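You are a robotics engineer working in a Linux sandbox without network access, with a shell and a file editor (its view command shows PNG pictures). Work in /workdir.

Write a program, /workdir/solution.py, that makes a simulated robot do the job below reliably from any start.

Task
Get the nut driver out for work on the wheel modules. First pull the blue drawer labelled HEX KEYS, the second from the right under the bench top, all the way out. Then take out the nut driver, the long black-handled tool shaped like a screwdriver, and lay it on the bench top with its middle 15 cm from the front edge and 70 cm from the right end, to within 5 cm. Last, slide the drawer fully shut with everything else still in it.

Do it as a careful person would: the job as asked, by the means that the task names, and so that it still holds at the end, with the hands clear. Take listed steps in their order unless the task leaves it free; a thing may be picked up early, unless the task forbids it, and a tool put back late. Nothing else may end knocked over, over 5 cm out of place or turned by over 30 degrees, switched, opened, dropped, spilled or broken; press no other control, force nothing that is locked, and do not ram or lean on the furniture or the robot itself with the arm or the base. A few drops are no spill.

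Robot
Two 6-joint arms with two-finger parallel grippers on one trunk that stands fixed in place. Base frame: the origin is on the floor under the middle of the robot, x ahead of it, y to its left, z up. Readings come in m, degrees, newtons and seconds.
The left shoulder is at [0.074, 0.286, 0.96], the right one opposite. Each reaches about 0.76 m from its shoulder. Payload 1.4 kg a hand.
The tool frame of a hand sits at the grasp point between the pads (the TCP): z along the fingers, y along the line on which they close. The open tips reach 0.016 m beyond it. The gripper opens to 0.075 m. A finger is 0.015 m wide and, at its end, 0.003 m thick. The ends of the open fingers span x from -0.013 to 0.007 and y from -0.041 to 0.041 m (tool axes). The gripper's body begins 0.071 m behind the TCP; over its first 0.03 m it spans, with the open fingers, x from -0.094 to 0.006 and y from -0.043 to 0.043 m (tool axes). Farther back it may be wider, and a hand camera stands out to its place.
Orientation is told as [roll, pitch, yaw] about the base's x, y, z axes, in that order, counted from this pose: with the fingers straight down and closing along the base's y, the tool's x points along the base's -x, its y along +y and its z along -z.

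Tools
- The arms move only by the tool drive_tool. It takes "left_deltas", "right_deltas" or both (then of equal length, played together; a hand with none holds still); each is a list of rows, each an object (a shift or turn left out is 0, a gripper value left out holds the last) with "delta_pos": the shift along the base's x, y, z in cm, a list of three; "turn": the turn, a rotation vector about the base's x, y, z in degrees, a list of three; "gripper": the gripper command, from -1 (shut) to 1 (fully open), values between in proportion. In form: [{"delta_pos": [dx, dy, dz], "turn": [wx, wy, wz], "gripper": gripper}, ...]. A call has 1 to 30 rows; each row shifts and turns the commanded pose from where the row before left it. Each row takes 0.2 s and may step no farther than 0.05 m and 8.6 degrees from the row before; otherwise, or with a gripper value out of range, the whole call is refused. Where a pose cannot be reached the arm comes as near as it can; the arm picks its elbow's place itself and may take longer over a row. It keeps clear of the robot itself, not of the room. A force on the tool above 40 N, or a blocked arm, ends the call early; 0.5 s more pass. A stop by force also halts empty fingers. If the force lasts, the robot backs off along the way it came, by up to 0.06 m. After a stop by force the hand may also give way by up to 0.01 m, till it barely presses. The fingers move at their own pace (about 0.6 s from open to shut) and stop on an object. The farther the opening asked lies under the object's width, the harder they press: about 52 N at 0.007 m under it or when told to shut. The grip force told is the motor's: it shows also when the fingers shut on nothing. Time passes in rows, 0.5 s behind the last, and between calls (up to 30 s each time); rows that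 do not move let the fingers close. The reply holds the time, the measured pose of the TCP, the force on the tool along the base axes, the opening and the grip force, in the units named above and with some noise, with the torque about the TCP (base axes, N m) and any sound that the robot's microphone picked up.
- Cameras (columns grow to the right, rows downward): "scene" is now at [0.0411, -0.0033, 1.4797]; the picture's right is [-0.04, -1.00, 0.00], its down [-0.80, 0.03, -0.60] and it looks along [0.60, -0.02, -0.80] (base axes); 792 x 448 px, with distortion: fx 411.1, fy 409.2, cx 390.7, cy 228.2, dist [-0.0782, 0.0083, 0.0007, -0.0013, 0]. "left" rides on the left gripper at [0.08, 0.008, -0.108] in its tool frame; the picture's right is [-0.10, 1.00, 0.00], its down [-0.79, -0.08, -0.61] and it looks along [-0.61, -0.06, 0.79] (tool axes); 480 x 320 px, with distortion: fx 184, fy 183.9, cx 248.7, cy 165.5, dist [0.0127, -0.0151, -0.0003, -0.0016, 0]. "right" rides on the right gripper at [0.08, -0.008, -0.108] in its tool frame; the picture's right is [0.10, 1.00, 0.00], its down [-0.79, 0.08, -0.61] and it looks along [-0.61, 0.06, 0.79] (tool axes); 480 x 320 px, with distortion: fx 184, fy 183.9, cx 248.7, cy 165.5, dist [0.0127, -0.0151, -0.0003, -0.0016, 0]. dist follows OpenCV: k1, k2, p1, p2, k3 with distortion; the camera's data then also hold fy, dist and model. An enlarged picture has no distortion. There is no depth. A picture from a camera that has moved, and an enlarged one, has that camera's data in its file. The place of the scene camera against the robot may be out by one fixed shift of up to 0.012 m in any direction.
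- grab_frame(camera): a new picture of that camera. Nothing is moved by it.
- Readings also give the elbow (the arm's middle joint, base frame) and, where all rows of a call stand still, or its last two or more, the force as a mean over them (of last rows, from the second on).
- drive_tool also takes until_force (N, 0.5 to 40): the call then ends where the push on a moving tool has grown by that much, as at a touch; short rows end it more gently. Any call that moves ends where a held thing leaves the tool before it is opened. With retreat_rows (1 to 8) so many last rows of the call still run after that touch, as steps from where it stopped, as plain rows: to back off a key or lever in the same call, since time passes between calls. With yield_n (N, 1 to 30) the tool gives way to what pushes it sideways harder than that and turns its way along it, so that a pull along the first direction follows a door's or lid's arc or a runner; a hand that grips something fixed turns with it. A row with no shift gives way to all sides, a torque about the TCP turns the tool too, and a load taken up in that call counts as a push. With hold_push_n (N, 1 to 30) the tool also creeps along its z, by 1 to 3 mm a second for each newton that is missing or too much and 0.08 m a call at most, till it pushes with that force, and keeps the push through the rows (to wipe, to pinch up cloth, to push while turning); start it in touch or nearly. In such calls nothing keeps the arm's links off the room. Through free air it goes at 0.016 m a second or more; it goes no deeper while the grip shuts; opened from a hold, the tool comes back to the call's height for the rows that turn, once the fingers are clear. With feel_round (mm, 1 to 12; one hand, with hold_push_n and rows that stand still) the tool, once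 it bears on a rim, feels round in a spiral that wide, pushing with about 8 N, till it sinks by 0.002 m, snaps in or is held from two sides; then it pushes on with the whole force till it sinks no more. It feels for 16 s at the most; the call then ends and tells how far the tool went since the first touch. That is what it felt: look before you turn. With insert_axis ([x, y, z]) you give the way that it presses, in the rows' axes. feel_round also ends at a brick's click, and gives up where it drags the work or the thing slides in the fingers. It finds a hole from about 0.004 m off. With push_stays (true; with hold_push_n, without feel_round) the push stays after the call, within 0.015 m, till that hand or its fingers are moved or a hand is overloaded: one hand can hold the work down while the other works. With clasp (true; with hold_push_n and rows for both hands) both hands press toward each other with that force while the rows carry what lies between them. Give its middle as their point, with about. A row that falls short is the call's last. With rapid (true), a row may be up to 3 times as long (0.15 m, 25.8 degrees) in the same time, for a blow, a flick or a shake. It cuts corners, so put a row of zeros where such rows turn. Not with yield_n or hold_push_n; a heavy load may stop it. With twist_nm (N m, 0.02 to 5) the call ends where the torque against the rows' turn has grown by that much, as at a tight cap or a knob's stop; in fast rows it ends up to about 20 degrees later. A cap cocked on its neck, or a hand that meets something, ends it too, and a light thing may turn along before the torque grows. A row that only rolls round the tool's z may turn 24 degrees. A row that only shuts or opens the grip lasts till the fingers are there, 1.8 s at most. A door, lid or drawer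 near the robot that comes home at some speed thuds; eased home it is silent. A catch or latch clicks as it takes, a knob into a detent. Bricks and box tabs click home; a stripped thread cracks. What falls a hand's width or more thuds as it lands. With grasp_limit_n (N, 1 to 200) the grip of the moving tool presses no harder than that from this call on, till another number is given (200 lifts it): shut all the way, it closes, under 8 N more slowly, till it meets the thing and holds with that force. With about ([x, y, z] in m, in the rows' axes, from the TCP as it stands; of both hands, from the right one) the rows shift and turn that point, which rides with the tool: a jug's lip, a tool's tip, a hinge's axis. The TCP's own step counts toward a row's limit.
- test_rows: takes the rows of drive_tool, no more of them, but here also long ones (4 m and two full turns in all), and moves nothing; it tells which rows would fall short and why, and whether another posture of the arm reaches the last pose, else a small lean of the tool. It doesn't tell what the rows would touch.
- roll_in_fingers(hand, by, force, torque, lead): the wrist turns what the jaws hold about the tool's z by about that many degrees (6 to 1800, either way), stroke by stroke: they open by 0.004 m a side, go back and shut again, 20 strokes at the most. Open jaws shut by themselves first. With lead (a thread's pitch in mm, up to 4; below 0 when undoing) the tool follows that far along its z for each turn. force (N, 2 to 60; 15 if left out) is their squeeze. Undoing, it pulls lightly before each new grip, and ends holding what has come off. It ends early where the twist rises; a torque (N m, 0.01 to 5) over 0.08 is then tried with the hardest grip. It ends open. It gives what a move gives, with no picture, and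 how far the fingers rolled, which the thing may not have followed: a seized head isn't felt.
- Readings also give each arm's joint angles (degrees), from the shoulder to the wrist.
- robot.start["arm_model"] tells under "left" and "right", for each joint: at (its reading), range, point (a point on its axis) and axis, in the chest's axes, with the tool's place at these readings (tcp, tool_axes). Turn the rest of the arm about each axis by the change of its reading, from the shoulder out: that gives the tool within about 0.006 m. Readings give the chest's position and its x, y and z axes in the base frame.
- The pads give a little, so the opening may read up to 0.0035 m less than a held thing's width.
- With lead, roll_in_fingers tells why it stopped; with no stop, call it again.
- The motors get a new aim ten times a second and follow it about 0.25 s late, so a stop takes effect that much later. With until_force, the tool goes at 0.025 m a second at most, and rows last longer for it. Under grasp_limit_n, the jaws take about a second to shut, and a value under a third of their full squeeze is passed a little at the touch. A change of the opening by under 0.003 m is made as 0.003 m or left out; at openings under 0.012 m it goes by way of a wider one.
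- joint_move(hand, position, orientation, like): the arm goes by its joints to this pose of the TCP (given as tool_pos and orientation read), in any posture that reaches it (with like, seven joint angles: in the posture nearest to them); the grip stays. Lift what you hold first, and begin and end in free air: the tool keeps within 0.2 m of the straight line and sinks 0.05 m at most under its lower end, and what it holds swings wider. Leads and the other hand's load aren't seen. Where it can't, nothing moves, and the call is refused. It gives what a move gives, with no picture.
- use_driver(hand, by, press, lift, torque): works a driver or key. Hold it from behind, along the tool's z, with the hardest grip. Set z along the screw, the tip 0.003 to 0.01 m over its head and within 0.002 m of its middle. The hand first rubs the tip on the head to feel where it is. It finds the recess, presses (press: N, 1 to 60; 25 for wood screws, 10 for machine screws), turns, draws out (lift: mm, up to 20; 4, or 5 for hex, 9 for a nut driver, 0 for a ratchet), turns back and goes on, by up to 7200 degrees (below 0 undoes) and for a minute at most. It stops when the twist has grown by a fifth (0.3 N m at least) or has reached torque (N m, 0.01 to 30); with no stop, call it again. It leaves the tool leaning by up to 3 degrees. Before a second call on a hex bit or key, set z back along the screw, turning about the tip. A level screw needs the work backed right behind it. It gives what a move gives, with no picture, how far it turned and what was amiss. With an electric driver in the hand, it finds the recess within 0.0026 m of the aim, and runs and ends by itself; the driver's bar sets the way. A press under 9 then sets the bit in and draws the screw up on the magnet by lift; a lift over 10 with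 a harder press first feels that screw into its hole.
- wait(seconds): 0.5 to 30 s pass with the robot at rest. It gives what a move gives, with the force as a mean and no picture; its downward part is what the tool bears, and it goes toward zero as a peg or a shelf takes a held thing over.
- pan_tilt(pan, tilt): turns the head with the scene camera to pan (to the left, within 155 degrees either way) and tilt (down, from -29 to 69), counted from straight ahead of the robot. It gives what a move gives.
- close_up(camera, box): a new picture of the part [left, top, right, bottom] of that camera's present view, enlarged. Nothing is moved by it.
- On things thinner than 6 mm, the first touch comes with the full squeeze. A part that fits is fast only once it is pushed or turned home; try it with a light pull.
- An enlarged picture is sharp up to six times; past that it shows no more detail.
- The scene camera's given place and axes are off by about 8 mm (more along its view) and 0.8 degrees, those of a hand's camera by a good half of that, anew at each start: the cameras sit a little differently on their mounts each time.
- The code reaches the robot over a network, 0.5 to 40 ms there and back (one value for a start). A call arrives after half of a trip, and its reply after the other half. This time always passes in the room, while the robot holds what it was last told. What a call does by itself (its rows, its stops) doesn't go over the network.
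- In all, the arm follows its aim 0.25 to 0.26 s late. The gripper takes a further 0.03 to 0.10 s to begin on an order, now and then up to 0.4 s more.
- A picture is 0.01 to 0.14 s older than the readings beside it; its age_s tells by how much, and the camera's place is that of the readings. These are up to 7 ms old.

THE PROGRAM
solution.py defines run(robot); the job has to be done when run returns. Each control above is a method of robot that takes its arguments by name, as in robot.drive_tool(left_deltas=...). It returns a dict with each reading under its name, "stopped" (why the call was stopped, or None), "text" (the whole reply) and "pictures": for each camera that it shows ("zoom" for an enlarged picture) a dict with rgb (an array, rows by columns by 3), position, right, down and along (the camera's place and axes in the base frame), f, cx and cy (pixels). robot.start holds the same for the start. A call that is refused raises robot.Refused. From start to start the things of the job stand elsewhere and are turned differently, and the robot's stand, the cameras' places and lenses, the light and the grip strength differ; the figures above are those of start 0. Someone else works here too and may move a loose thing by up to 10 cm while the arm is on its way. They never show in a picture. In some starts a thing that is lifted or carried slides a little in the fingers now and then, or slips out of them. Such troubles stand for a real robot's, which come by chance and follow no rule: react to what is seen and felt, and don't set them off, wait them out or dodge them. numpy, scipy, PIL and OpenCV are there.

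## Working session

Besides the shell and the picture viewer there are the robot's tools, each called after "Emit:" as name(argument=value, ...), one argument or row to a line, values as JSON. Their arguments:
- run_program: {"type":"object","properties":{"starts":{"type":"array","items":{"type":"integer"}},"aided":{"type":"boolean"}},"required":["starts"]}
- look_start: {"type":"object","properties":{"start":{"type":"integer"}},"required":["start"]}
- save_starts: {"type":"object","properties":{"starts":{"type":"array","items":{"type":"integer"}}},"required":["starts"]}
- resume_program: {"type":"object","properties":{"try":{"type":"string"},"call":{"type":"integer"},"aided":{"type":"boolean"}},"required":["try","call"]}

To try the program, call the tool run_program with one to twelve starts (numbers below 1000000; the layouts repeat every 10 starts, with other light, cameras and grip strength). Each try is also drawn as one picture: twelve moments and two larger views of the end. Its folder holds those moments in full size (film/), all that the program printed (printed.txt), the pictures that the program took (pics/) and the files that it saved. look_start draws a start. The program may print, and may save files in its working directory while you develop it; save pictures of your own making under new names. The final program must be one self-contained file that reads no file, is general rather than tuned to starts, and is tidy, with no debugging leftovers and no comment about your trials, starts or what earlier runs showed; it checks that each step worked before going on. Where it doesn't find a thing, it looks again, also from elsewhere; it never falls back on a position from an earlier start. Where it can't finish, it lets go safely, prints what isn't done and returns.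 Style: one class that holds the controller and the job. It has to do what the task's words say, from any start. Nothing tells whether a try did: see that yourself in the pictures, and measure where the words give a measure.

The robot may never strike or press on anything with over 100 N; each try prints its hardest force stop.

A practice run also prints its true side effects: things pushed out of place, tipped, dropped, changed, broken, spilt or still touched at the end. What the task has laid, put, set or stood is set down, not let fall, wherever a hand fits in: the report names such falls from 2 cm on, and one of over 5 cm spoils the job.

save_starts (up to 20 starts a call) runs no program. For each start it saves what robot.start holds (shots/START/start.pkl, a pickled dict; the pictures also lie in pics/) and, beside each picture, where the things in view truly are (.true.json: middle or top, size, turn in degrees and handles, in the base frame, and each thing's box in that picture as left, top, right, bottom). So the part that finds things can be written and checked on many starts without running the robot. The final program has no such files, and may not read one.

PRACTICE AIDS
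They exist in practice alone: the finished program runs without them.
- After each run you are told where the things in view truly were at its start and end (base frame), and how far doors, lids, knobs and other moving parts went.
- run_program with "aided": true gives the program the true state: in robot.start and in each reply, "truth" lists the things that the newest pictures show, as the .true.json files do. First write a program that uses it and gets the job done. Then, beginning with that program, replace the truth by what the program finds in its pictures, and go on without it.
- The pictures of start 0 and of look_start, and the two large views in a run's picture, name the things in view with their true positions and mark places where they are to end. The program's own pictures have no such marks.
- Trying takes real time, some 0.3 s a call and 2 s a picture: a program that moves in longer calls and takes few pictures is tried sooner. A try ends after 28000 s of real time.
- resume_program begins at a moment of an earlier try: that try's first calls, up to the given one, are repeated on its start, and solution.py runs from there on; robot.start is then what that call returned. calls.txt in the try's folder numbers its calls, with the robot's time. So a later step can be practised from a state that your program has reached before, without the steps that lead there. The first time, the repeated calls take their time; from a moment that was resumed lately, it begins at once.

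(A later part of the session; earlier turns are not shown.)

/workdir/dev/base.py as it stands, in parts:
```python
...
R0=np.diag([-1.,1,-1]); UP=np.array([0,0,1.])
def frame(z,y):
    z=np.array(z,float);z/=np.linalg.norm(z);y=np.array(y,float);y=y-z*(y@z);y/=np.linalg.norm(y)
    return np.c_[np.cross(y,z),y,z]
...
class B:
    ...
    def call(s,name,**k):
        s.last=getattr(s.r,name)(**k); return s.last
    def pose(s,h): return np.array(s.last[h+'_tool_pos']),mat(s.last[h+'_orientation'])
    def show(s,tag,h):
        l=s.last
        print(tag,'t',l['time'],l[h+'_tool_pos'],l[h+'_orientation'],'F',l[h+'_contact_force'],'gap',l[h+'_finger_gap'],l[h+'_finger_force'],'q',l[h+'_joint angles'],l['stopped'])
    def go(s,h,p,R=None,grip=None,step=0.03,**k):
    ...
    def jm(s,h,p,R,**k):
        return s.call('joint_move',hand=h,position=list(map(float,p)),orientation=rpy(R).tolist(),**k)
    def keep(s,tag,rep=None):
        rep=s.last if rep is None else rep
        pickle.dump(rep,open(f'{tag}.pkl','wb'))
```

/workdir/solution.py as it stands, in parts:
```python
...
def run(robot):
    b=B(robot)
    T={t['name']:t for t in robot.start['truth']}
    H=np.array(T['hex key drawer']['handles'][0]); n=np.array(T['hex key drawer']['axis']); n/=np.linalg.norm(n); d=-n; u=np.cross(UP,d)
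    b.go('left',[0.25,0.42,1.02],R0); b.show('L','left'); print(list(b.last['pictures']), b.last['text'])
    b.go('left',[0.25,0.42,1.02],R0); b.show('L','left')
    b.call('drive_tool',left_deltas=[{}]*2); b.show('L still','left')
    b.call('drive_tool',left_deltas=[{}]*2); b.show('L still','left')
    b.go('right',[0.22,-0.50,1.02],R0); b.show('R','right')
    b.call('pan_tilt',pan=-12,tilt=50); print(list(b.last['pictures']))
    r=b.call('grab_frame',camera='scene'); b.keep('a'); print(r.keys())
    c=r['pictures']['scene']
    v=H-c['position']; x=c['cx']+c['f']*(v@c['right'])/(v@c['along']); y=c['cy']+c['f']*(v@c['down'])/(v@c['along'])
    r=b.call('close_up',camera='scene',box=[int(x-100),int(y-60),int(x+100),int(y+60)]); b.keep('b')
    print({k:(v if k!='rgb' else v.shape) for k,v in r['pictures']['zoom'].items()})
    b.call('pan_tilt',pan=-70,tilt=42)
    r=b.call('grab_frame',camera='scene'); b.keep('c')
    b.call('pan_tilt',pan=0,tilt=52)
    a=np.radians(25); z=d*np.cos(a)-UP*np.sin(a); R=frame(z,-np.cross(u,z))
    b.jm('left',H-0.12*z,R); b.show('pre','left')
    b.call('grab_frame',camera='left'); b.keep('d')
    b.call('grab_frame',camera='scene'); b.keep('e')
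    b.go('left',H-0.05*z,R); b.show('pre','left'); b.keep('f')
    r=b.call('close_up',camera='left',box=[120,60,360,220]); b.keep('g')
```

Emit:
run_program(
  starts=[0],
  aided=true,
)

```text
start 0: the program crashed; ended at 13 s after 14 calls; force stops 0; side effects: none; picture: runs/003_start0/film.png
truly, at the start (base frame, m): hex key drawer middle [0.849, -0.29, 0.71], slid to 0.0 (shut 0.0, open 0.4); workbench right end top [0.46, -0.629, 0.86], turned -135.0 degrees; flanged bearing middle [0.516, -0.7, 0.864], turned -55.0 degrees; flanged bearing middle [0.495, -0.742, 0.864], turned -35.0 degrees; spur gear middle [0.583, -0.654, 0.866], turned 173.0 degrees; wiring drawer middle [0.471, -0.668, 0.71], slid to 0.0 (shut 0.0, open 0.4); square tube middle [0.446, -0.848, 0.873], turned -133.0 degrees
truly, at the end (base frame, m): hex key drawer middle [0.849, -0.29, 0.71], slid to 0.0 (shut 0.0, open 0.4); workbench right end top [0.46, -0.629, 0.86], turned -135.0 degrees; flanged bearing middle [0.516, -0.7, 0.864], turned -55.0 degrees; flanged bearing middle [0.495, -0.742, 0.864], turned -35.0 degrees; spur gear middle [0.583, -0.654, 0.866], turned 173.0 degrees; wiring drawer middle [0.471, -0.668, 0.71], slid to 0.0 (shut 0.0, open 0.4); square tube middle [0.446, -0.848, 0.873], turned -133.0 degrees
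truly, parts that move: hex key drawer slides from 0 (shut) to 400 (open) mm: 0 at the start, 0 to 0 on the way, 0 at the end; wiring drawer slides from 0 (shut) to 400 (open) mm: 0 at the start, 0 to 0 on the way, 0 at the end
49, 0.4199, 1.0182]
left_orientation: [0.3, 0.4, 0.3]
left_contact_force: [-2.4, -0.5, -1.3]
left_wrist_torque: [0.06, 0.09, 0.04]
left_finger_gap: 0.0751
left_finger_force: 0.1
left_joint angles: [-27.0, -1.5, 0.0, 97.5, 84.3, 90.5, -26.7]
left_elbow: [0.072, 0.3059, 1.2238]
right_tool_pos: [0.2295, -0.4978, 1.0193]
right_orientation: [-0.8, -0.1, 0.0]
right_contact_force: [-0.2, 0.3, 0.5]
right_wrist_torque: [0.01, -0.03, -0.01]
right_finger_gap: 0.0751
right_finger_force: 0.0
right_joint angles: [-42.5, 4.1, 0.0, 91.4, 83.9, 90.5, -42.5]
right_elbow: [0.089, -0.3263, 1.223]
left joints allow a turn about the tool's z of: [90.0, -160.0]
chest position: [-0.0, -0.0001, 0.96]
chest axes: [[1.0, 0.0, 0.0], [0.0, 1.0, 0.0], [0.0, 0.0, 1.0]]
head pan, tilt: [-2.2, 53.3]
L t 4.0 [0.2508, 0.4199, 1.0187] [0.0, 0.0, -0.1] F [-1.2, -1.2, -2.0] gap 0.0751 0.0 q [-27.1, -1.3, 0.0, 97.1, 84.3, 90.0, -27.2] None
L still t 4.9 [0.2508, 0.4199, 1.0187] [0.0, 0.0, -0.1] F [-1.7, -1.2, -1.9] gap 0.0751 0.1 q [-27.1, -1.3, 0.0, 97.1, 84.3, 90.0, -27.2] None
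L still t 5.9 [0.2509, 0.4199, 1.0188] [0.0, 0.0, -0.1] F [-0.4, -2.3, -2.1] gap 0.0751 0.0 q [-27.1, -1.3, 0.0, 97.1, 84.3, 90.0, -27.2] None
R t 6.6 [0.2228, -0.5017, 1.0193] [-0.3, 0.1, 0.1] F [3.3, -1.6, 0.3] gap 0.0751 0.1 q [-44.2, 4.0, 0.0, 91.5, 84.4, 90.2, -44.2] None
[]
dict_keys(['stopped', 'text', 'taken', 'truth', 'pictures'])
{'position': array([ 0.0434, -0.019 ,  1.4849]), 'right': array([-0.2081, -0.9781,  0.    ]), 'down': array([-0.7495,  0.1595, -0.6425]), 'along': array([ 0.6285, -0.1337, -0.7663]), 'f': 1513.7, 'cx': 457.9, 'cy': 224.5, 'age_s': 0.116, 'rgb': (447, 792, 3)}
pre t 13.1 [0.5955, -0.0396, 0.7796] [65.4, -0.1, -134.8] F [-1.1, 0.8, 2.4] gap 0.0751 0.1 q [33.6, 63.1, 0.0, 92.9, -40.9, 79.8, -94.7] None
Traceback (most recent call last):
  File "solution.py", line 58, in run
    b.go('left',H-0.05*z,R); b.show('pre','left'); b.keep('f')
    ~~~~^^^^^^^^^^^^^^^^^^^
  File "solution.py", line 22, in go
    p0,R_0=s.pose(h); R=R_0 if R is None else R
           ~~~~~~^^^
  File "solution.py", line 17, in pose
    def pose(s,h): return np.array(s.last[h+'_tool_pos']),mat(s.last[h+'_orientation'])
                                   ~~~~~~^^^^^^^^^^^^^^^
KeyError: 'left_tool_pos'
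```

```bash
cd /workdir; ls -R runs/003_start0 | head -60; cat runs/003_start0/calls.txt | cut -c1-200; head -5 runs/003_start0/printed.txt
```

```text
runs/003_start0:
a.pkl
b.pkl
c.pkl
calls.txt
d.pkl
e.pkl
film
film.png
pics
printed.txt
solution.py

runs/003_start0/film:
00_0s.png
01_0s.png
02_6s.png
03_6s.png
04_8s.png
05_8s.png
06_10s.png
07_10s.png
08_13s.png
09_13s.png
10_13s.png
11_13s.png

runs/003_start0/pics:
000_left.json
000_left.png
000_right.json
000_right.png
000_scene.json
000_scene.png
008_scene.json
008_scene.png
009_zoom.json
009_zoom.png
011_scene.json
011_scene.png
014_left.json
014_left.png
015_scene.json
015_scene.png
1 3.2 s drive_tool
2 4.0 s drive_tool
3 4.9 s drive_tool
4 5.9 s drive_tool
5 6.6 s drive_tool
6 7.8 s pan_tilt
7 7.8 s grab_frame
8 7.9 s close_up
9 9.7 s pan_tilt
10 9.7 s grab_frame
11 11.6 s pan_tilt
12 13.1 s joint_move
13 13.1 s grab_frame
14 13.2 s grab_frame
L t 3.2 [0.249, 0.4199, 1.0182] [0.3, 0.4, 0.3] F [-2.4, -0.5, -1.3] gap 0.0751 0.1 q [-27.0, -1.5, 0.0, 97.5, 84.3, 90.5, -26.7] None
[] time: 3.2
left_tool_pos: [0.249, 0.4199, 1.0182]
left_orientation: [0.3, 0.4, 0.3]
left_contact_force: [-2.4, -0.5, -1.3]
```

```bash
cd /workdir; cat > dev/mont.py <<'E'
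import sys
from PIL import Image
out=sys.argv[1]; cols=int(sys.argv[2]); fs=sys.argv[3:]
ims=[Image.open(f).convert('RGB') for f in fs]
w=max(i.width for i in ims); h=max(i.height for i in ims)
rows=(len(ims)+cols-1)//cols
W=Image.new('RGB',(w*cols,h*rows))
for k,i in enumerate(ims): W.paste(i,((k%cols)*w,(k//cols)*h))
W.save(out)
E
cd runs/003_start0/pics; python3 ../../../dev/mont.py /workdir/m1.png 2 008_scene.png 009_zoom.png 011_scene.png 014_left.png 015_scene.png ../film/11_13s.png
```

```text
(no output)
```

View /workdir/m1.png

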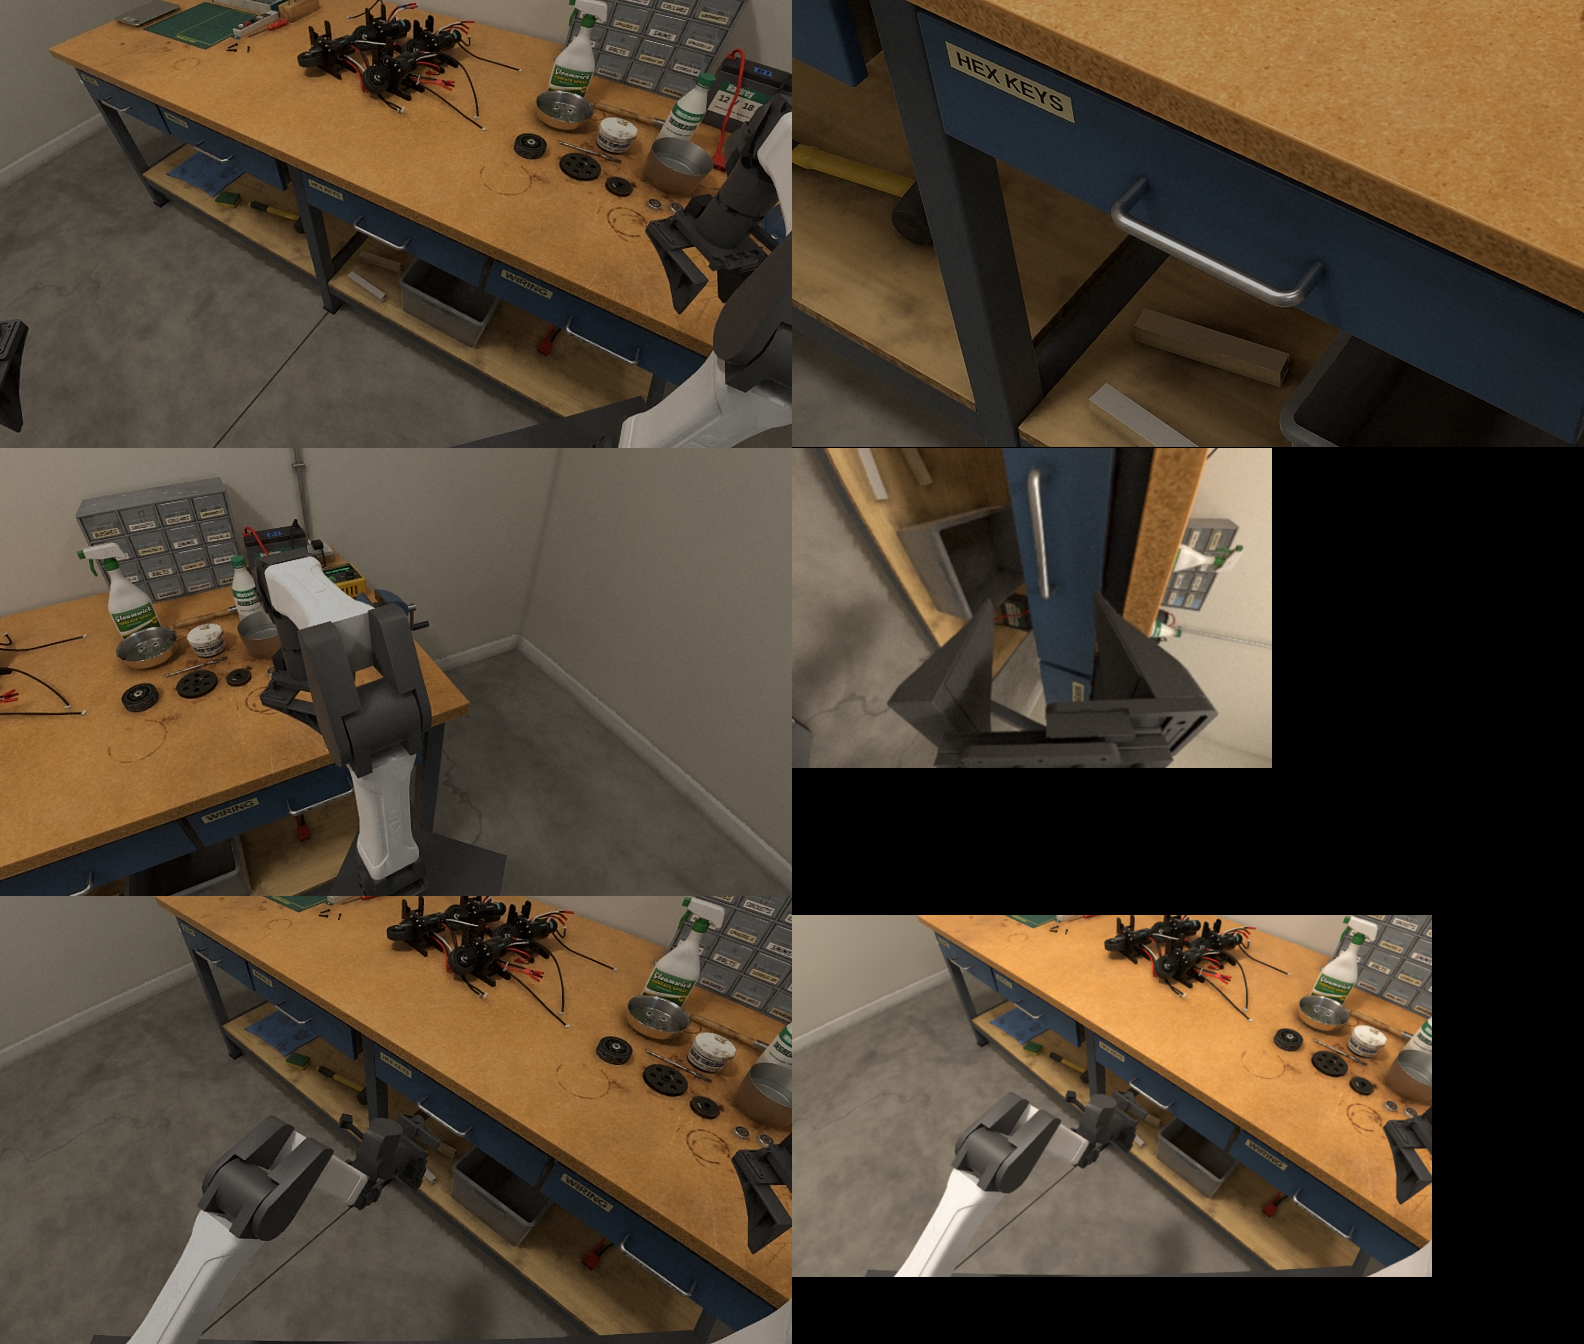

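```bash
cd /workdir; python3 - <<'E'
s=open('dev/base.py').read()
s=s.replace("""        s.last=getattr(s.r,name)(**k); return s.last""","""        r=getattr(s.r,name)(**k); s.rep=r
        if 'time' in r: s.last=r
        return r""").replace("rep=s.last if rep is None else rep","rep=dict(s.last,**s.rep)")
open('dev/base.py','w').write(s)
E
cat > dev/e2.py <<'E'
def run(robot):
    b=B(robot)
    T={t['name']:t for t in robot.start['truth']}
    H=np.array(T['hex key drawer']['handles'][0]); n=np.array(T['hex key drawer']['axis']); n/=np.linalg.norm(n); d=-n; u=np.cross(UP,d)
    b.go('right',[0.22,-0.50,1.02],R0)
    b.go('left',[0.28,0.3,1.02],R0)
    def RR(p):
        a=np.radians(p); z=d*np.cos(a)-UP*np.sin(a); return frame(z,-np.cross(u,z))
    R=RR(22); z=R[:,2]; G=H-0.02*u
    b.jm('left',G-0.12*z,R); b.show('pre','left')
    b.go('left',G-0.05*z,R,grip=0.3); b.show('pre','left')
    b.call('grab_frame',camera='left'); b.keep('f')
    b.go('left',G+0.003*z,R,step=0.01); b.show('at','left')
    b.call('grab_frame',camera='left'); b.keep('g')
    b.call('drive_tool',left_deltas=[{'gripper':-1}]); b.show('shut','left')
    b.call('grab_frame',camera='left'); b.keep('h')
    for k in range(9):
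        rv=np.degrees(Rot.from_matrix(RR(27)@RR(22).T).as_rotvec())
        b.call('drive_tool',left_deltas=[{'delta_pos':(n*1.0).tolist(),'turn':(rv/5).tolist()}]*5); b.show(f'pull{k} {(np.array(b.last["left_tool_pos"])-G)@n:.4f}','left')
        if b.last['stopped']: print(b.last['text']); break
    b.call('grab_frame',camera='left'); b.keep('i')
    b.call('drive_tool',left_deltas=[{'gripper':0.2}]); b.show('open','left')
    p,R=b.pose('left')
    b.go('left',p-0.08*R[:,2]); b.show('back','left')
    b.jm('left',[0.22,0.5,1.05],R0); b.show('park','left')
    b.call('pan_tilt',pan=0,tilt=62)
    r=b.call('grab_frame',camera='scene'); b.keep('j')
    for t in r['truth']: print(t)
    r=b.call('close_up',camera='scene',box=[200,80,640,330]); b.keep('k')
E
cat dev/base.py dev/e2.py > solution.py
```

```text
(no output)
```

Emit:
run_program(
  starts=[0],
  aided=true,
)

```text
start 0: the program crashed; ended at 25 s after 22 calls; force stops 1, the hardest at 46 N; side effects: none; picture: runs/004_start0/film.png
truly, at the start (base frame, m): hex key drawer middle [0.849, -0.29, 0.71], slid to 0.0 (shut 0.0, open 0.4); workbench right end top [0.46, -0.629, 0.86], turned -135.0 degrees; flanged bearing middle [0.516, -0.7, 0.864], turned -55.0 degrees; flanged bearing middle [0.495, -0.742, 0.864], turned -35.0 degrees; spur gear middle [0.583, -0.654, 0.866], turned 173.0 degrees; wiring drawer middle [0.471, -0.668, 0.71], slid to 0.0 (shut 0.0, open 0.4); square tube middle [0.446, -0.848, 0.873], turned -133.0 degrees
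truly, at the end (base frame, m): hex key drawer middle [0.566, -0.007, 0.71], slid to 0.4 (shut 0.0, open 0.4); nut driver middle [0.541, -0.01, 0.704], turned -44.0 degrees; workbench right end top [0.46, -0.629, 0.86], turned -135.0 degrees; cap screw middle [0.37, -0.035, 0.693], turned -51.0 degrees; hex key middle [0.59, 0.195, 0.691], turned -130.0 degrees; cap screw middle [0.382, -0.062, 0.693], turned -36.0 degrees; hex key middle [0.626, 0.145, 0.691], turned -143.0 degrees; spanner middle [0.569, 0.046, 0.693], turned -47.0 degrees; cap screw middle [0.402, -0.086, 0.693], turned -49.0 degrees; pliers middle [0.497, -0.069, 0.697], turned -49.0 degrees; hex key set middle [0.689, 0.096, 0.703], turned -135.0 degrees; flanged bearing middle [0.516, -0.7, 0.864], turned -55.0 degrees; flanged bearing middle [0.495, -0.742, 0.864], turned -35.0 degrees; tape measure middle [0.491, -0.187, 0.722], turned -125.0 degrees; spur gear middle [0.583, -0.654, 0.866], turned 173.0 degrees; wiring drawer middle [0.471, -0.668, 0.71], slid to 0.0 (shut 0.0, open 0.4)
truly, parts that move: hex key drawer slides from 0 (shut) to 400 (open) mm: 0 at the start, 0 to 400 on the way, 400 at the end; wiring drawer slides from 0 (shut) to 400 (open) mm: 0 at the start, 0 to 0 on the way, 0 at the end
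.0, -1.3, -134.5] F [0.9, -0.5, -0.9] gap 0.0116 52.3 q [26.6, 34.9, 0.0, 147.6, -32.0, 79.8, -104.8] stopped in row 5 (left hand): the force on the tool passed its limit at 46 N (the readings are from after the stop); the commanded pose is now the measured one
time: 23.2
left_tool_pos: [0.3792, 0.1542, 0.7214]
left_orientation: [31.0, -1.3, -134.5]
left_contact_force: [0.9, -0.5, -0.9]
left_wrist_torque: [-0.31, 0.01, -0.1]
left_finger_gap: 0.0116
left_finger_force: 52.3
left_joint angles: [26.6, 34.9, 0.0, 147.6, -32.0, 79.8, -104.8]
left_elbow: [0.213, 0.224, 1.1769]
right_tool_pos: [0.2229, -0.5012, 1.0191]
right_orientation: [-0.4, 0.1, 0.0]
right_contact_force: [0.8, 0.2, -0.7]
right_wrist_torque: [0.02, -0.03, 0.01]
right_finger_gap: 0.0751
right_finger_force: 0.2
right_joint angles: [-44.1, 3.9, 0.0, 91.7, 84.1, 90.3, -44.0]
right_elbow: [0.087, -0.3259, 1.2231]
left joints allow a turn about the tool's z of: [10.0, -230.0]
chest position: [-0.0, -0.0001, 0.96]
chest axes: [[1.0, 0.0, 0.0], [0.0, 1.0, 0.0], [0.0, 0.0, 1.0]]
head pan, tilt: [-2.2, 53.3]
stops so far: 1, the hardest at 46 N
stopped in row 5 (left hand): the force on the tool passed its limit at 46 N (the readings are from after the stop); the commanded pose is now the measured one
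open t 24.2 [0.3776, 0.1552, 0.7204] [30.8, -1.4, -134.5] F [1.0, -1.3, -2.4] gap 0.0445 0.1 q [26.6, 34.9, 0.0, 147.9, -31.9, 79.8, -104.9] None
back t 25.4 [0.3498, 0.1864, 0.789] [30.4, -1.0, -134.2] F [3.1, -2.8, -4.2] gap 0.0445 0.0 q [22.9, 9.4, 0.0, 156.1, -13.9, 78.6, -108.2] None
Traceback (most recent call last):
  File "solution.py", line 62, in run
    b.jm('left',[0.22,0.5,1.05],R0); b.show('park','left')
    ~~~~^^^^^^^^^^^^^^^^^^^^^^^^^^^
  File "solution.py", line 34, in jm
    return s.call('joint_move',hand=h,position=list(map(float,p)),orientation=rpy(R).tolist(),**k)
           ~~~~~~^^^^^^^^^^^^^^^^^^^^^^^^^^^^^^^^^^^^^^^^^^^^^^^^^^^^^^^^^^^^^^^^^^^^^^^^^^^^^^^^^
  File "solution.py", line 16, in call
    r=getattr(s.r,name)(**k); s.rep=r
Refused: it found no way there; nothing moved
```

```bash
cd /workdir/runs/004_start0; grep -E "^(pre|at|shut|pull)" printed.txt | cut -c1-220; ls pics film; cd pics;  python3 ../../../dev/mont.py /workdir/m1.png 2 0*[1-9]_left.png ../film/11*.png
```

```text
pre t 4.7 [0.58, -0.05, 0.7731] [68.1, -0.1, -134.7] F [-0.1, -0.6, -1.4] gap 0.0751 0.0 q [35.7, 64.7, 0.0, 95.3, -47.8, 81.6, -93.3] None
pre t 5.9 [0.6266, -0.094, 0.7465] [68.6, 0.1, -135.4] F [-7.7, 5.0, 4.8] gap 0.049 0.1 q [36.4, 79.3, 0.0, 68.4, -36.1, 81.7, -93.4] None
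at t 7.7 [0.6628, -0.1308, 0.7242] [68.3, 0.3, -135.0] F [-8.2, 7.2, 4.6] gap 0.049 0.0 q [37.4, 101.8, 0.0, 23.6, -13.5, 83.0, -93.1] None
shut t 8.9 [0.6642, -0.132, 0.7272] [69.4, -0.5, -134.7] F [5.4, -4.5, -0.4] gap 0.0112 52.1 q [37.4, 102.4, 0.0, 22.5, -14.1, 82.9, -92.1] None
pull0 0.0375 t 10.5 [0.6328, -0.1012, 0.7275] [66.0, -0.6, -134.6] F [14.9, -9.2, -1.3] gap 0.0116 52.2 q [36.8, 83.8, 0.0, 60.2, -29.8, 82.6, -92.6] None
pull1 0.0867 t 12.1 [0.5981, -0.0663, 0.7261] [61.1, -0.7, -134.8] F [12.5, -8.4, -3.3] gap 0.0116 52.2 q [36.0, 73.3, 0.0, 80.3, -34.4, 82.0, -93.6] None
pull2 0.1338 t 13.6 [0.5652, -0.0326, 0.7251] [56.4, -0.7, -134.6] F [9.4, -7.5, -1.4] gap 0.0116 51.9 q [35.2, 65.5, 0.0, 94.8, -36.3, 81.8, -94.7] None
pull3 0.1827 t 15.2 [0.5307, 0.0021, 0.7243] [51.5, -0.7, -134.5] F [8.2, -5.9, -2.4] gap 0.0116 52.0 q [34.3, 58.5, 0.0, 107.2, -36.8, 81.6, -95.9] None
pull4 0.2315 t 16.7 [0.4964, 0.0368, 0.7235] [46.6, -0.6, -134.4] F [8.9, -5.7, -2.3] gap 0.0116 52.0 q [33.2, 52.4, 0.0, 118.0, -36.5, 81.5, -97.3] None
pull5 0.2782 t 18.3 [0.4631, 0.0695, 0.7227] [41.8, -0.5, -134.3] F [8.8, -5.4, -4.0] gap 0.0116 52.3 q [32.0, 46.9, 0.0, 127.1, -35.0, 81.5, -98.9] None
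pull6 0.3260 t 19.8 [0.4295, 0.1035, 0.7222] [36.8, -0.5, -134.3] F [7.4, -4.9, -4.7] gap 0.0116 52.1 q [30.4, 41.6, 0.0, 135.5, -33.0, 81.4, -100.9] None
pull7 0.3741 t 21.4 [0.3958, 0.1379, 0.7217] [32.1, -0.7, -134.4] F [9.3, -5.0, -7.6] gap 0.0116 51.4 q [28.3, 36.7, 0.0, 143.3, -31.0, 81.0, -103.4] None
pull8 0.3974 t 23.2 [0.3792, 0.1542, 0.7214] [31.0, -1.3, -134.5] F [0.9, -0.5, -0.9] gap 0.0116 52.3 q [26.6, 34.9, 0.0, 147.6, -32.0, 79.8, -104.8] stopped in row 5 (left hand): the force on the tool passed its limit a
film:
00_0s.png
01_0s.png
02_6s.png
03_6s.png
04_12s.png
05_12s.png
06_18s.png
07_18s.png
08_24s.png
09_24s.png
10_25s.png
11_25s.png

pics:
000_left.json
000_left.png
000_right.json
000_right.png
000_scene.json
000_scene.png
006_left.json
006_left.png
008_left.json
008_left.png
010_left.json
010_left.png
022_left.json
022_left.png
```

View /workdir/runs/004_start0/film.png

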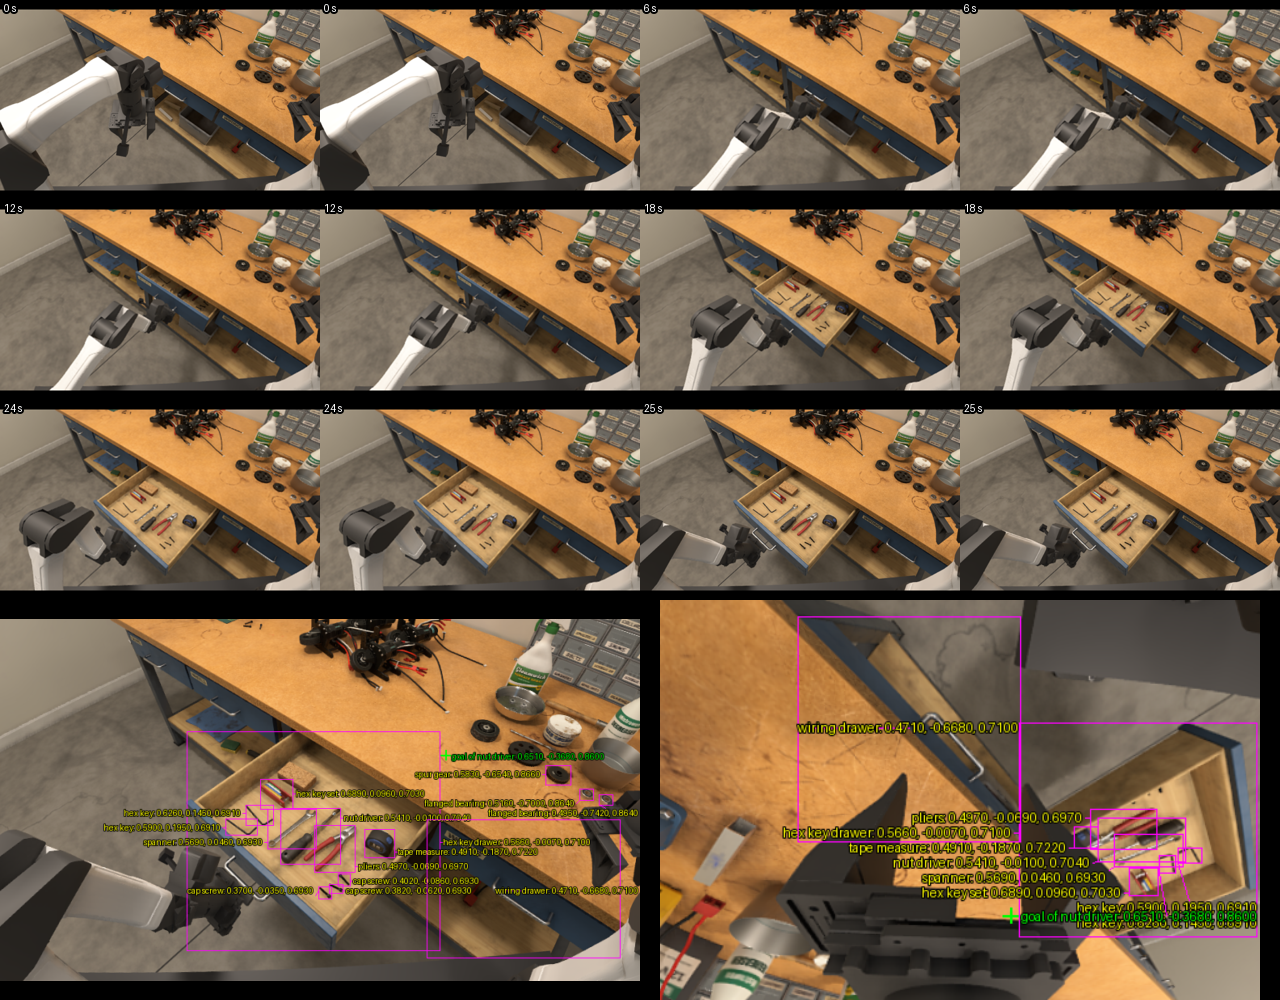

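```bash
cd /workdir/runs/004_start0/pics;  python3 ../../../dev/mont.py /workdir/m1.png 2 006_left.png 008_left.png 010_left.png 022_left.png
cd /workdir; python3 - <<'E'
s=open('dev/e2.py').read()
s=s.replace("b.jm('left',[0.22,0.5,1.05],R0); b.show('park','left')","""p,R=b.pose('left')
    b.go('left',p+[0,0,0.12],RR(85)); b.show('up','left')
    b.go('left',[0.25,0.42,1.0],R0); b.show('park','left')""")
s=s.replace("print(b.last['text']); break","break")
s=s.replace("""    for t in r['truth']: print(t)
    r=b.call('close_up',camera='scene',box=[200,80,640,330]); b.keep('k')""","""    c=r['pictures']['scene']
    v=H+n*0.2-c['position']; x=c['cx']+c['f']*(v@c['right'])/(v@c['along']); y=c['cy']+c['f']*(v@c['down'])/(v@c['along'])
    r=b.call('close_up',camera='scene',box=[int(x-200),int(y-113),int(x+200),int(y+113)]); b.keep('k')""")
s=s.replace("b.call('grab_frame',camera='left'); b.keep('g')","").replace("b.call('grab_frame',camera='left'); b.keep('i')","").replace("b.show(f'pull{k} {(np.array(b.last[\"left_tool_pos\"])-G)@n:.4f}','left')","").replace("b.show('pre','left')","")
open('dev/e2.py','w').write(s)
E
cat dev/base.py dev/e2.py > solution.py
```

```text
(no output)
```

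View /workdir/m1.png

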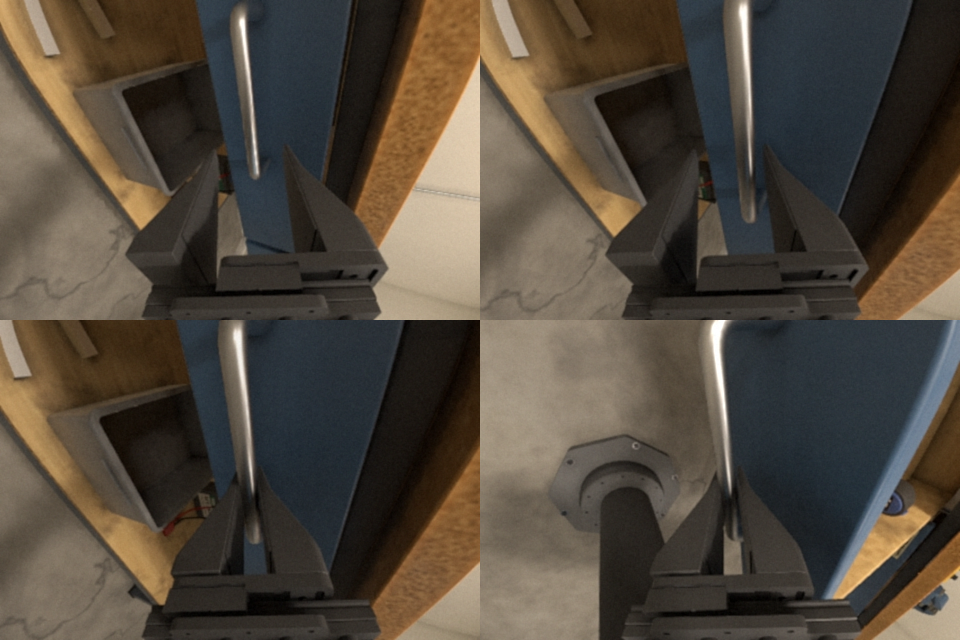

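Emit:
run_program(
  starts=[0,1,2],
  aided=true,
)

```text
start 0: the program ran to its end; ended at 33 s after 24 calls; force stops 1, the hardest at 43 N; side effects: none; picture: runs/005_start0/film.png
truly, at the start (base frame, m): hex key drawer middle [0.849, -0.29, 0.71], slid to 0.0 (shut 0.0, open 0.4); workbench right end top [0.46, -0.629, 0.86], turned -135.0 degrees; flanged bearing middle [0.516, -0.7, 0.864], turned -55.0 degrees; flanged bearing middle [0.495, -0.742, 0.864], turned -35.0 degrees; spur gear middle [0.583, -0.654, 0.866], turned 173.0 degrees; wiring drawer middle [0.471, -0.668, 0.71], slid to 0.0 (shut 0.0, open 0.4); square tube middle [0.446, -0.848, 0.873], turned -133.0 degrees
truly, at the end (base frame, m): hex key drawer middle [0.566, -0.007, 0.71], slid to 0.4 (shut 0.0, open 0.4); nut driver middle [0.541, -0.01, 0.704], turned -44.0 degrees; workbench right end top [0.46, -0.629, 0.86], turned -135.0 degrees; flanged bearing middle [0.516, -0.7, 0.864], turned -55.0 degrees; flanged bearing middle [0.495, -0.742, 0.864], turned -35.0 degrees; spur gear middle [0.583, -0.654, 0.866], turned 173.0 degrees; wiring drawer middle [0.471, -0.668, 0.71], slid to 0.0 (shut 0.0, open 0.4); square tube middle [0.446, -0.848, 0.873], turned -133.0 degrees
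truly, parts that move: hex key drawer slides from 0 (shut) to 400 (open) mm: 0 at the start, 0 to 400 on the way, 400 at the end; wiring drawer slides from 0 (shut) to 400 (open) mm: 0 at the start, 0 to 0 on the way, 0 at the end
at t 8.0 [0.6616, -0.1285, 0.7136] [66.9, 0.1, -135.2] F [-4.0, 3.7, 4.4] gap 0.049 0.1 q [37.2, 104.7, 0.0, 18.7, -10.1, 82.7, -93.2] None
shut t 9.2 [0.6652, -0.1318, 0.7269] [69.6, -0.5, -134.9] F [3.3, -2.6, 0.3] gap 0.0112 52.2 q [37.2, 103.8, 0.0, 19.9, -13.1, 82.7, -92.2] None
open t 24.5 [0.3789, 0.1552, 0.7211] [30.7, -1.8, -134.7] F [0.7, -0.6, -2.2] gap 0.0445 0.0 q [26.1, 34.7, 0.0, 147.4, -30.9, 79.1, -105.3] None
back t 25.6 [0.3504, 0.1872, 0.7892] [29.9, -1.1, -134.5] F [4.2, -1.6, -3.6] gap 0.0445 0.0 q [22.5, 9.4, 0.0, 155.5, -12.7, 78.3, -108.8] None
up t 27.0 [0.347, 0.1872, 0.9099] [5.4, -0.7, -135.3] F [-3.7, 3.4, -1.7] gap 0.0445 0.0 q [28.1, 2.5, 0.0, 118.3, 54.2, 87.7, -107.1] None
park t 31.5 [0.2526, 0.4191, 0.9997] [-0.3, 0.4, -0.3] F [-4.0, -2.5, -2.8] gap 0.0445 0.0 q [-26.7, -1.1, 0.0, 101.3, 80.2, 89.9, -27.1] None

start 1: the program ran to its end; ended at 27 s after 24 calls; force stops 0; side effects: none; picture: runs/005_start1/film.png
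truly, at the start (base frame, m): hex key drawer middle [0.778, -0.29, 0.71], slid to 0.0 (shut 0.0, open 0.4); workbench right end top [0.389, -0.629, 0.86], turned -135.0 degrees
truly, at the end (base frame, m): hex key drawer middle [0.495, -0.007, 0.71], slid to 0.4 (shut 0.0, open 0.4); nut driver middle [0.481, -0.008, 0.704], turned 136.0 degrees; workbench right end top [0.389, -0.629, 0.86], turned -135.0 degrees; cap screw middle [0.305, -0.04, 0.693], turned 140.0 degrees; hex key middle [0.52, 0.195, 0.691], turned -130.0 degrees; cap screw middle [0.317, -0.066, 0.693], turned 155.0 degrees; hex key middle [0.555, 0.145, 0.691], turned -143.0 degrees; spanner middle [0.499, 0.046, 0.693], turned -47.0 degrees; cap screw middle [0.336, -0.092, 0.693], turned 120.0 degrees; pliers middle [0.426, -0.069, 0.697], turned -49.0 degrees; flanged bearing middle [0.424, -0.742, 0.864], turned -35.0 degrees; hex key set middle [0.619, 0.096, 0.703], turned -135.0 degrees; spur gear middle [0.513, -0.654, 0.866], turned 173.0 degrees; wiring drawer middle [0.4, -0.668, 0.71], slid to 0.0 (shut 0.0, open 0.4); tape measure middle [0.421, -0.187, 0.722], turned -125.0 degrees; square tube middle [0.375, -0.848, 0.873], turned -133.0 degrees
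truly, parts that move: hex key drawer slides from 0 (shut) to 400 (open) mm: 0 at the start, 0 to 400 on the way, 400 at the end; wiring drawer slides from 0 (shut) to 400 (open) mm: 0 at the start, 0 to 0 on the way, 0 at the end
at t 7.9 [0.5903, -0.1313, 0.7217] [68.0, 0.0, -135.2] F [-5.9, 5.7, 4.4] gap 0.049 0.1 q [42.1, 82.9, 0.0, 66.8, -37.6, 87.1, -91.2] None
shut t 8.8 [0.5899, -0.1308, 0.7192] [67.5, 1.2, -135.8] F [-3.4, 3.1, 2.6] gap 0.0118 53.2 q [42.1, 83.1, 0.0, 66.7, -37.2, 87.0, -92.5] None
open t 23.7 [0.2862, 0.168, 0.7207] [26.9, -0.2, -136.4] F [2.7, -2.4, -3.5] gap 0.0451 1.7 q [37.0, 30.6, 0.0, 165.1, -42.4, 85.6, -98.3] None
back t 24.4 [0.2745, 0.1795, 0.7233] [24.5, -0.1, -136.1] F [-0.4, -0.5, -1.6] gap 0.0449 0.0 q [36.7, 27.3, 0.0, 167.0, -38.5, 86.0, -98.5] None
up t 25.1 [0.2653, 0.1896, 0.7225] [21.0, -0.2, -135.7] F [-2.0, -1.1, -4.9] gap 0.0449 0.1 q [36.5, 25.0, 0.0, 167.2, -33.0, 86.5, -98.6] None
park t 25.9 [0.2657, 0.1898, 0.7227] [21.1, -0.1, -135.4] F [-0.4, 0.2, -4.0] gap 0.0449 0.1 q [36.6, 25.0, 0.0, 167.1, -33.0, 86.8, -98.2] None

start 2: the program ran to its end; ended at 27 s after 24 calls; force stops 0; side effects: none; picture: runs/005_start2/film.png
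truly, at the start (base frame, m): hex key drawer middle [0.778, -0.219, 0.71], slid to 0.0 (shut 0.0, open 0.4); workbench right end top [0.389, -0.559, 0.86], turned -135.0 degrees; flanged bearing middle [0.446, -0.629, 0.864], turned -55.0 degrees; flanged bearing middle [0.424, -0.672, 0.864], turned -35.0 degrees; spur gear middle [0.513, -0.583, 0.866], turned 173.0 degrees; square tube middle [0.375, -0.778, 0.873], turned -133.0 degrees; wiring drawer middle [0.4, -0.598, 0.71], slid to 0.0 (shut 0.0, open 0.4); big spur gear middle [0.594, -0.53, 0.866], turned 9.0 degrees; wash tub middle [0.516, -0.721, 0.895], turned -135.0 degrees; grease brush middle [0.64, -0.584, 0.864], turned -132.0 degrees
truly, at the end (base frame, m): hex key drawer middle [0.495, 0.063, 0.71], slid to 0.4 (shut 0.0, open 0.4); nut driver middle [0.479, 0.043, 0.704], turned 135.0 degrees; workbench right end top [0.389, -0.559, 0.86], turned -135.0 degrees; cap screw middle [0.303, 0.032, 0.693], turned 143.0 degrees; hex key middle [0.52, 0.265, 0.691], turned -130.0 degrees; cap screw middle [0.316, 0.006, 0.693], turned 157.0 degrees; spanner middle [0.498, 0.117, 0.693], turned -47.0 degrees; hex key middle [0.555, 0.216, 0.691], turned -143.0 degrees; cap screw middle [0.334, -0.019, 0.693], turned 118.0 degrees; pliers middle [0.426, 0.001, 0.697], turned -49.0 degrees; flanged bearing middle [0.446, -0.629, 0.864], turned -55.0 degrees; flanged bearing middle [0.424, -0.672, 0.864], turned -35.0 degrees; spur gear middle [0.513, -0.583, 0.866], turned 173.0 degrees; square tube middle [0.375, -0.778, 0.873], turned -133.0 degrees; hex key set middle [0.619, 0.166, 0.703], turned -135.0 degrees; wiring drawer middle [0.4, -0.598, 0.71], slid to 0.0 (shut 0.0, open 0.4)
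truly, parts that move: hex key drawer slides from 0 (shut) to 400 (open) mm: 0 at the start, 0 to 400 on the way, 400 at the end; wiring drawer slides from 0 (shut) to 400 (open) mm: 0 at the start, 0 to 0 on the way, 0 at the end
at t 7.4 [0.5891, -0.0591, 0.7227] [68.2, 0.1, -135.4] F [-5.7, 5.3, 5.8] gap 0.049 0.1 q [35.8, 75.7, 0.0, 85.7, -49.3, 81.1, -93.8] None
shut t 8.5 [0.5904, -0.0609, 0.7268] [69.5, -2.6, -134.3] F [-4.8, 2.9, 3.3] gap 0.0114 51.9 q [35.8, 75.6, 0.0, 85.4, -50.3, 81.2, -90.6] None
open t 23.6 [0.29, 0.2405, 0.7206] [26.5, 0.3, -134.8] F [1.6, -5.0, 3.4] gap 0.0448 1.5 q [15.0, 30.8, 0.0, 170.7, -45.0, 77.4, -117.2] None
back t 24.3 [0.2859, 0.2432, 0.7284] [26.5, 0.2, -134.4] F [2.3, -3.1, -2.6] gap 0.0448 1.7 q [14.6, 26.4, 0.0, 172.0, -41.9, 77.4, -117.3] None
up t 25.0 [0.281, 0.2472, 0.7351] [23.9, 0.4, -134.2] F [2.0, 1.3, -0.3] gap 0.0445 0.1 q [15.1, 20.2, 0.0, 171.6, -33.1, 78.9, -117.1] None
park t 25.7 [0.2719, 0.2504, 0.7311] [21.9, -0.6, -134.1] F [0.4, 0.6, -3.2] gap 0.0445 0.1 q [15.0, 20.1, 0.0, 171.9, -31.1, 79.1, -117.2] None
```

```bash
cd /workdir/runs; ls 005_start0/pics; python3 ../dev/mont.py /workdir/m1.png 2 005_start0/pics/*zoom.png 005_start1/pics/*zoom.png 005_start2/pics/*zoom.png 005_start2/pics/02*scene.png; python3 -c "
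import pickle
r=pickle.load(open('005_start0/k.pkl','rb'))
for t in r['truth']: print(t)
r=pickle.load(open('005_start1/k.pkl','rb'))
for t in r['truth']: print(t)
"
```

```text
000_left.json
000_left.png
000_right.json
000_right.png
000_scene.json
000_scene.png
006_left.json
006_left.png
009_left.json
009_left.png
028_scene.json
028_scene.png
029_zoom.json
029_zoom.png
{'name': 'hex key drawer', 'centre': [0.566, -0.007, 0.71], 'handles': [[0.39, 0.168, 0.724]], 'moves': 'slides', 'axis': [-0.71, 0.71, 0.0], 'now': 0.4, 'shut_open': [0.0, 0.4]}
{'name': 'nut driver', 'centre': [0.541, -0.01, 0.704], 'size': [0.229, 0.034, 0.03], 'yaw': -44.0, 'tilt': 0, 'foot_top_z': [0.689, 0.719], 'handles': [[0.492, 0.037, 0.704]]}
{'name': 'workbench right end', 'top': [0.46, -0.629, 0.86], 'size': [0.72, 0.36], 'yaw': -135.0}
{'name': 'flanged bearing', 'centre': [0.516, -0.7, 0.864], 'size': [0.03, 0.03, 0.009], 'yaw': -55.0, 'tilt': 0, 'foot_top_z': [0.86, 0.869]}
{'name': 'flanged bearing', 'centre': [0.495, -0.742, 0.864], 'size': [0.03, 0.03, 0.009], 'yaw': -35.0, 'tilt': 0, 'foot_top_z': [0.86, 0.869]}
{'name': 'spur gear', 'centre': [0.583, -0.654, 0.866], 'size': [0.058, 0.058, 0.012], 'yaw': 173.0, 'tilt': 0, 'foot_top_z': [0.86, 0.872]}
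{'name': 'wiring drawer', 'centre': [0.471, -0.668, 0.71], 'handles': [[0.295, -0.493, 0.724]], 'moves': 'slides', 'axis': [-0.71, 0.71, 0.0], 'now': 0.0, 'shut_open': [0.0, 0.4]}
{'name': 'square tube', 'centre': [0.446, -0.848, 0.873], 'size': [0.025, 0.16, 0.025], 'yaw': -133.0, 'tilt': 0, 'foot_top_z': [0.86, 0.885]}
{'name': 'hex key drawer', 'centre': [0.495, -0.007, 0.71], 'handles': [[0.32, 0.168, 0.724]], 'moves': 'slides', 'axis': [-0.71, 0.71, 0.0], 'now': 0.4, 'shut_open': [0.0, 0.4]}
{'name': 'nut driver', 'centre': [0.481, -0.008, 0.704], 'size': [0.229, 0.034, 0.03], 'yaw': 136.0, 'tilt': 0, 'foot_top_z': [0.689, 0.719], 'handles': [[0.53, -0.056, 0.704]]}
{'name': 'workbench right end', 'top': [0.389, -0.629, 0.86], 'size': [0.72, 0.36], 'yaw': -135.0}
{'name': 'cap screw', 'centre': [0.305, -0.04, 0.693], 'size': [0.009, 0.009, 0.036], 'yaw': 140.0, 'tilt': 87, 'foot_top_z': [0.686, 0.701]}
{'name': 'hex key', 'centre': [0.52, 0.195, 0.691], 'size': [0.095, 0.036, 0.005], 'yaw': -130.0, 'tilt': 0, 'foot_top_z': [0.689, 0.694], 'handles': [[0.514, 0.212, 0.691]]}
{'name': 'cap screw', 'centre': [0.317, -0.066, 0.693], 'size': [0.009, 0.009, 0.036], 'yaw': 155.0, 'tilt': 87, 'foot_top_z': [0.686, 0.7]}
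{'name': 'hex key', 'centre': [0.555, 0.145, 0.691], 'size': [0.095, 0.036, 0.005], 'yaw': -143.0, 'tilt': 0, 'foot_top_z': [0.689, 0.694], 'handles': [[0.554, 0.163, 0.691]]}
{'name': 'spanner', 'centre': [0.499, 0.046, 0.693], 'size': [0.174, 0.03, 0.009], 'yaw': -47.0, 'tilt': 1, 'foot_top_z': [0.687, 0.698], 'handles': [[0.498, 0.045, 0.693]]}
{'name': 'cap screw', 'centre': [0.336, -0.092, 0.693], 'size': [0.009, 0.009, 0.036], 'yaw': 120.0, 'tilt': 87, 'foot_top_z': [0.686, 0.7]}
{'name': 'pliers', 'centre': [0.426, -0.069, 0.697], 'size': [0.173, 0.04, 0.016], 'yaw': -49.0, 'tilt': 1, 'foot_top_z': [0.687, 0.706], 'handles': [[0.405, -0.034, 0.696]]}
{'name': 'flanged bearing', 'centre': [0.446, -0.7, 0.864], 'size': [0.03, 0.03, 0.009], 'yaw': -55.0, 'tilt': 0, 'foot_top_z': [0.86, 0.869]}
{'name': 'flanged bearing', 'centre': [0.424, -0.742, 0.864], 'size': [0.03, 0.03, 0.009], 'yaw': -35.0, 'tilt': 0, 'foot_top_z': [0.86, 0.869]}
{'name': 'hex key set', 'centre': [0.619, 0.096, 0.703], 'size': [0.105, 0.036, 0.028], 'yaw': -135.0, 'tilt': 0, 'foot_top_z': [0.689, 0.717]}
{'name': 'spur gear', 'centre': [0.513, -0.654, 0.866], 'size': [0.058, 0.058, 0.012], 'yaw': 173.0, 'tilt': 0, 'foot_top_z': [0.86, 0.872]}
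{'name': 'wiring drawer', 'centre': [0.4, -0.668, 0.71], 'handles': [[0.224, -0.493, 0.724]], 'moves': 'slides', 'axis': [-0.71, 0.71, 0.0], 'now': 0.0, 'shut_open': [0.0, 0.4]}
{'name': 'tape measure', 'centre': [0.421, -0.187, 0.722], 'size': [0.072, 0.032, 0.067], 'yaw': -125.0, 'tilt': 1, 'foot_top_z': [0.689, 0.756]}
```

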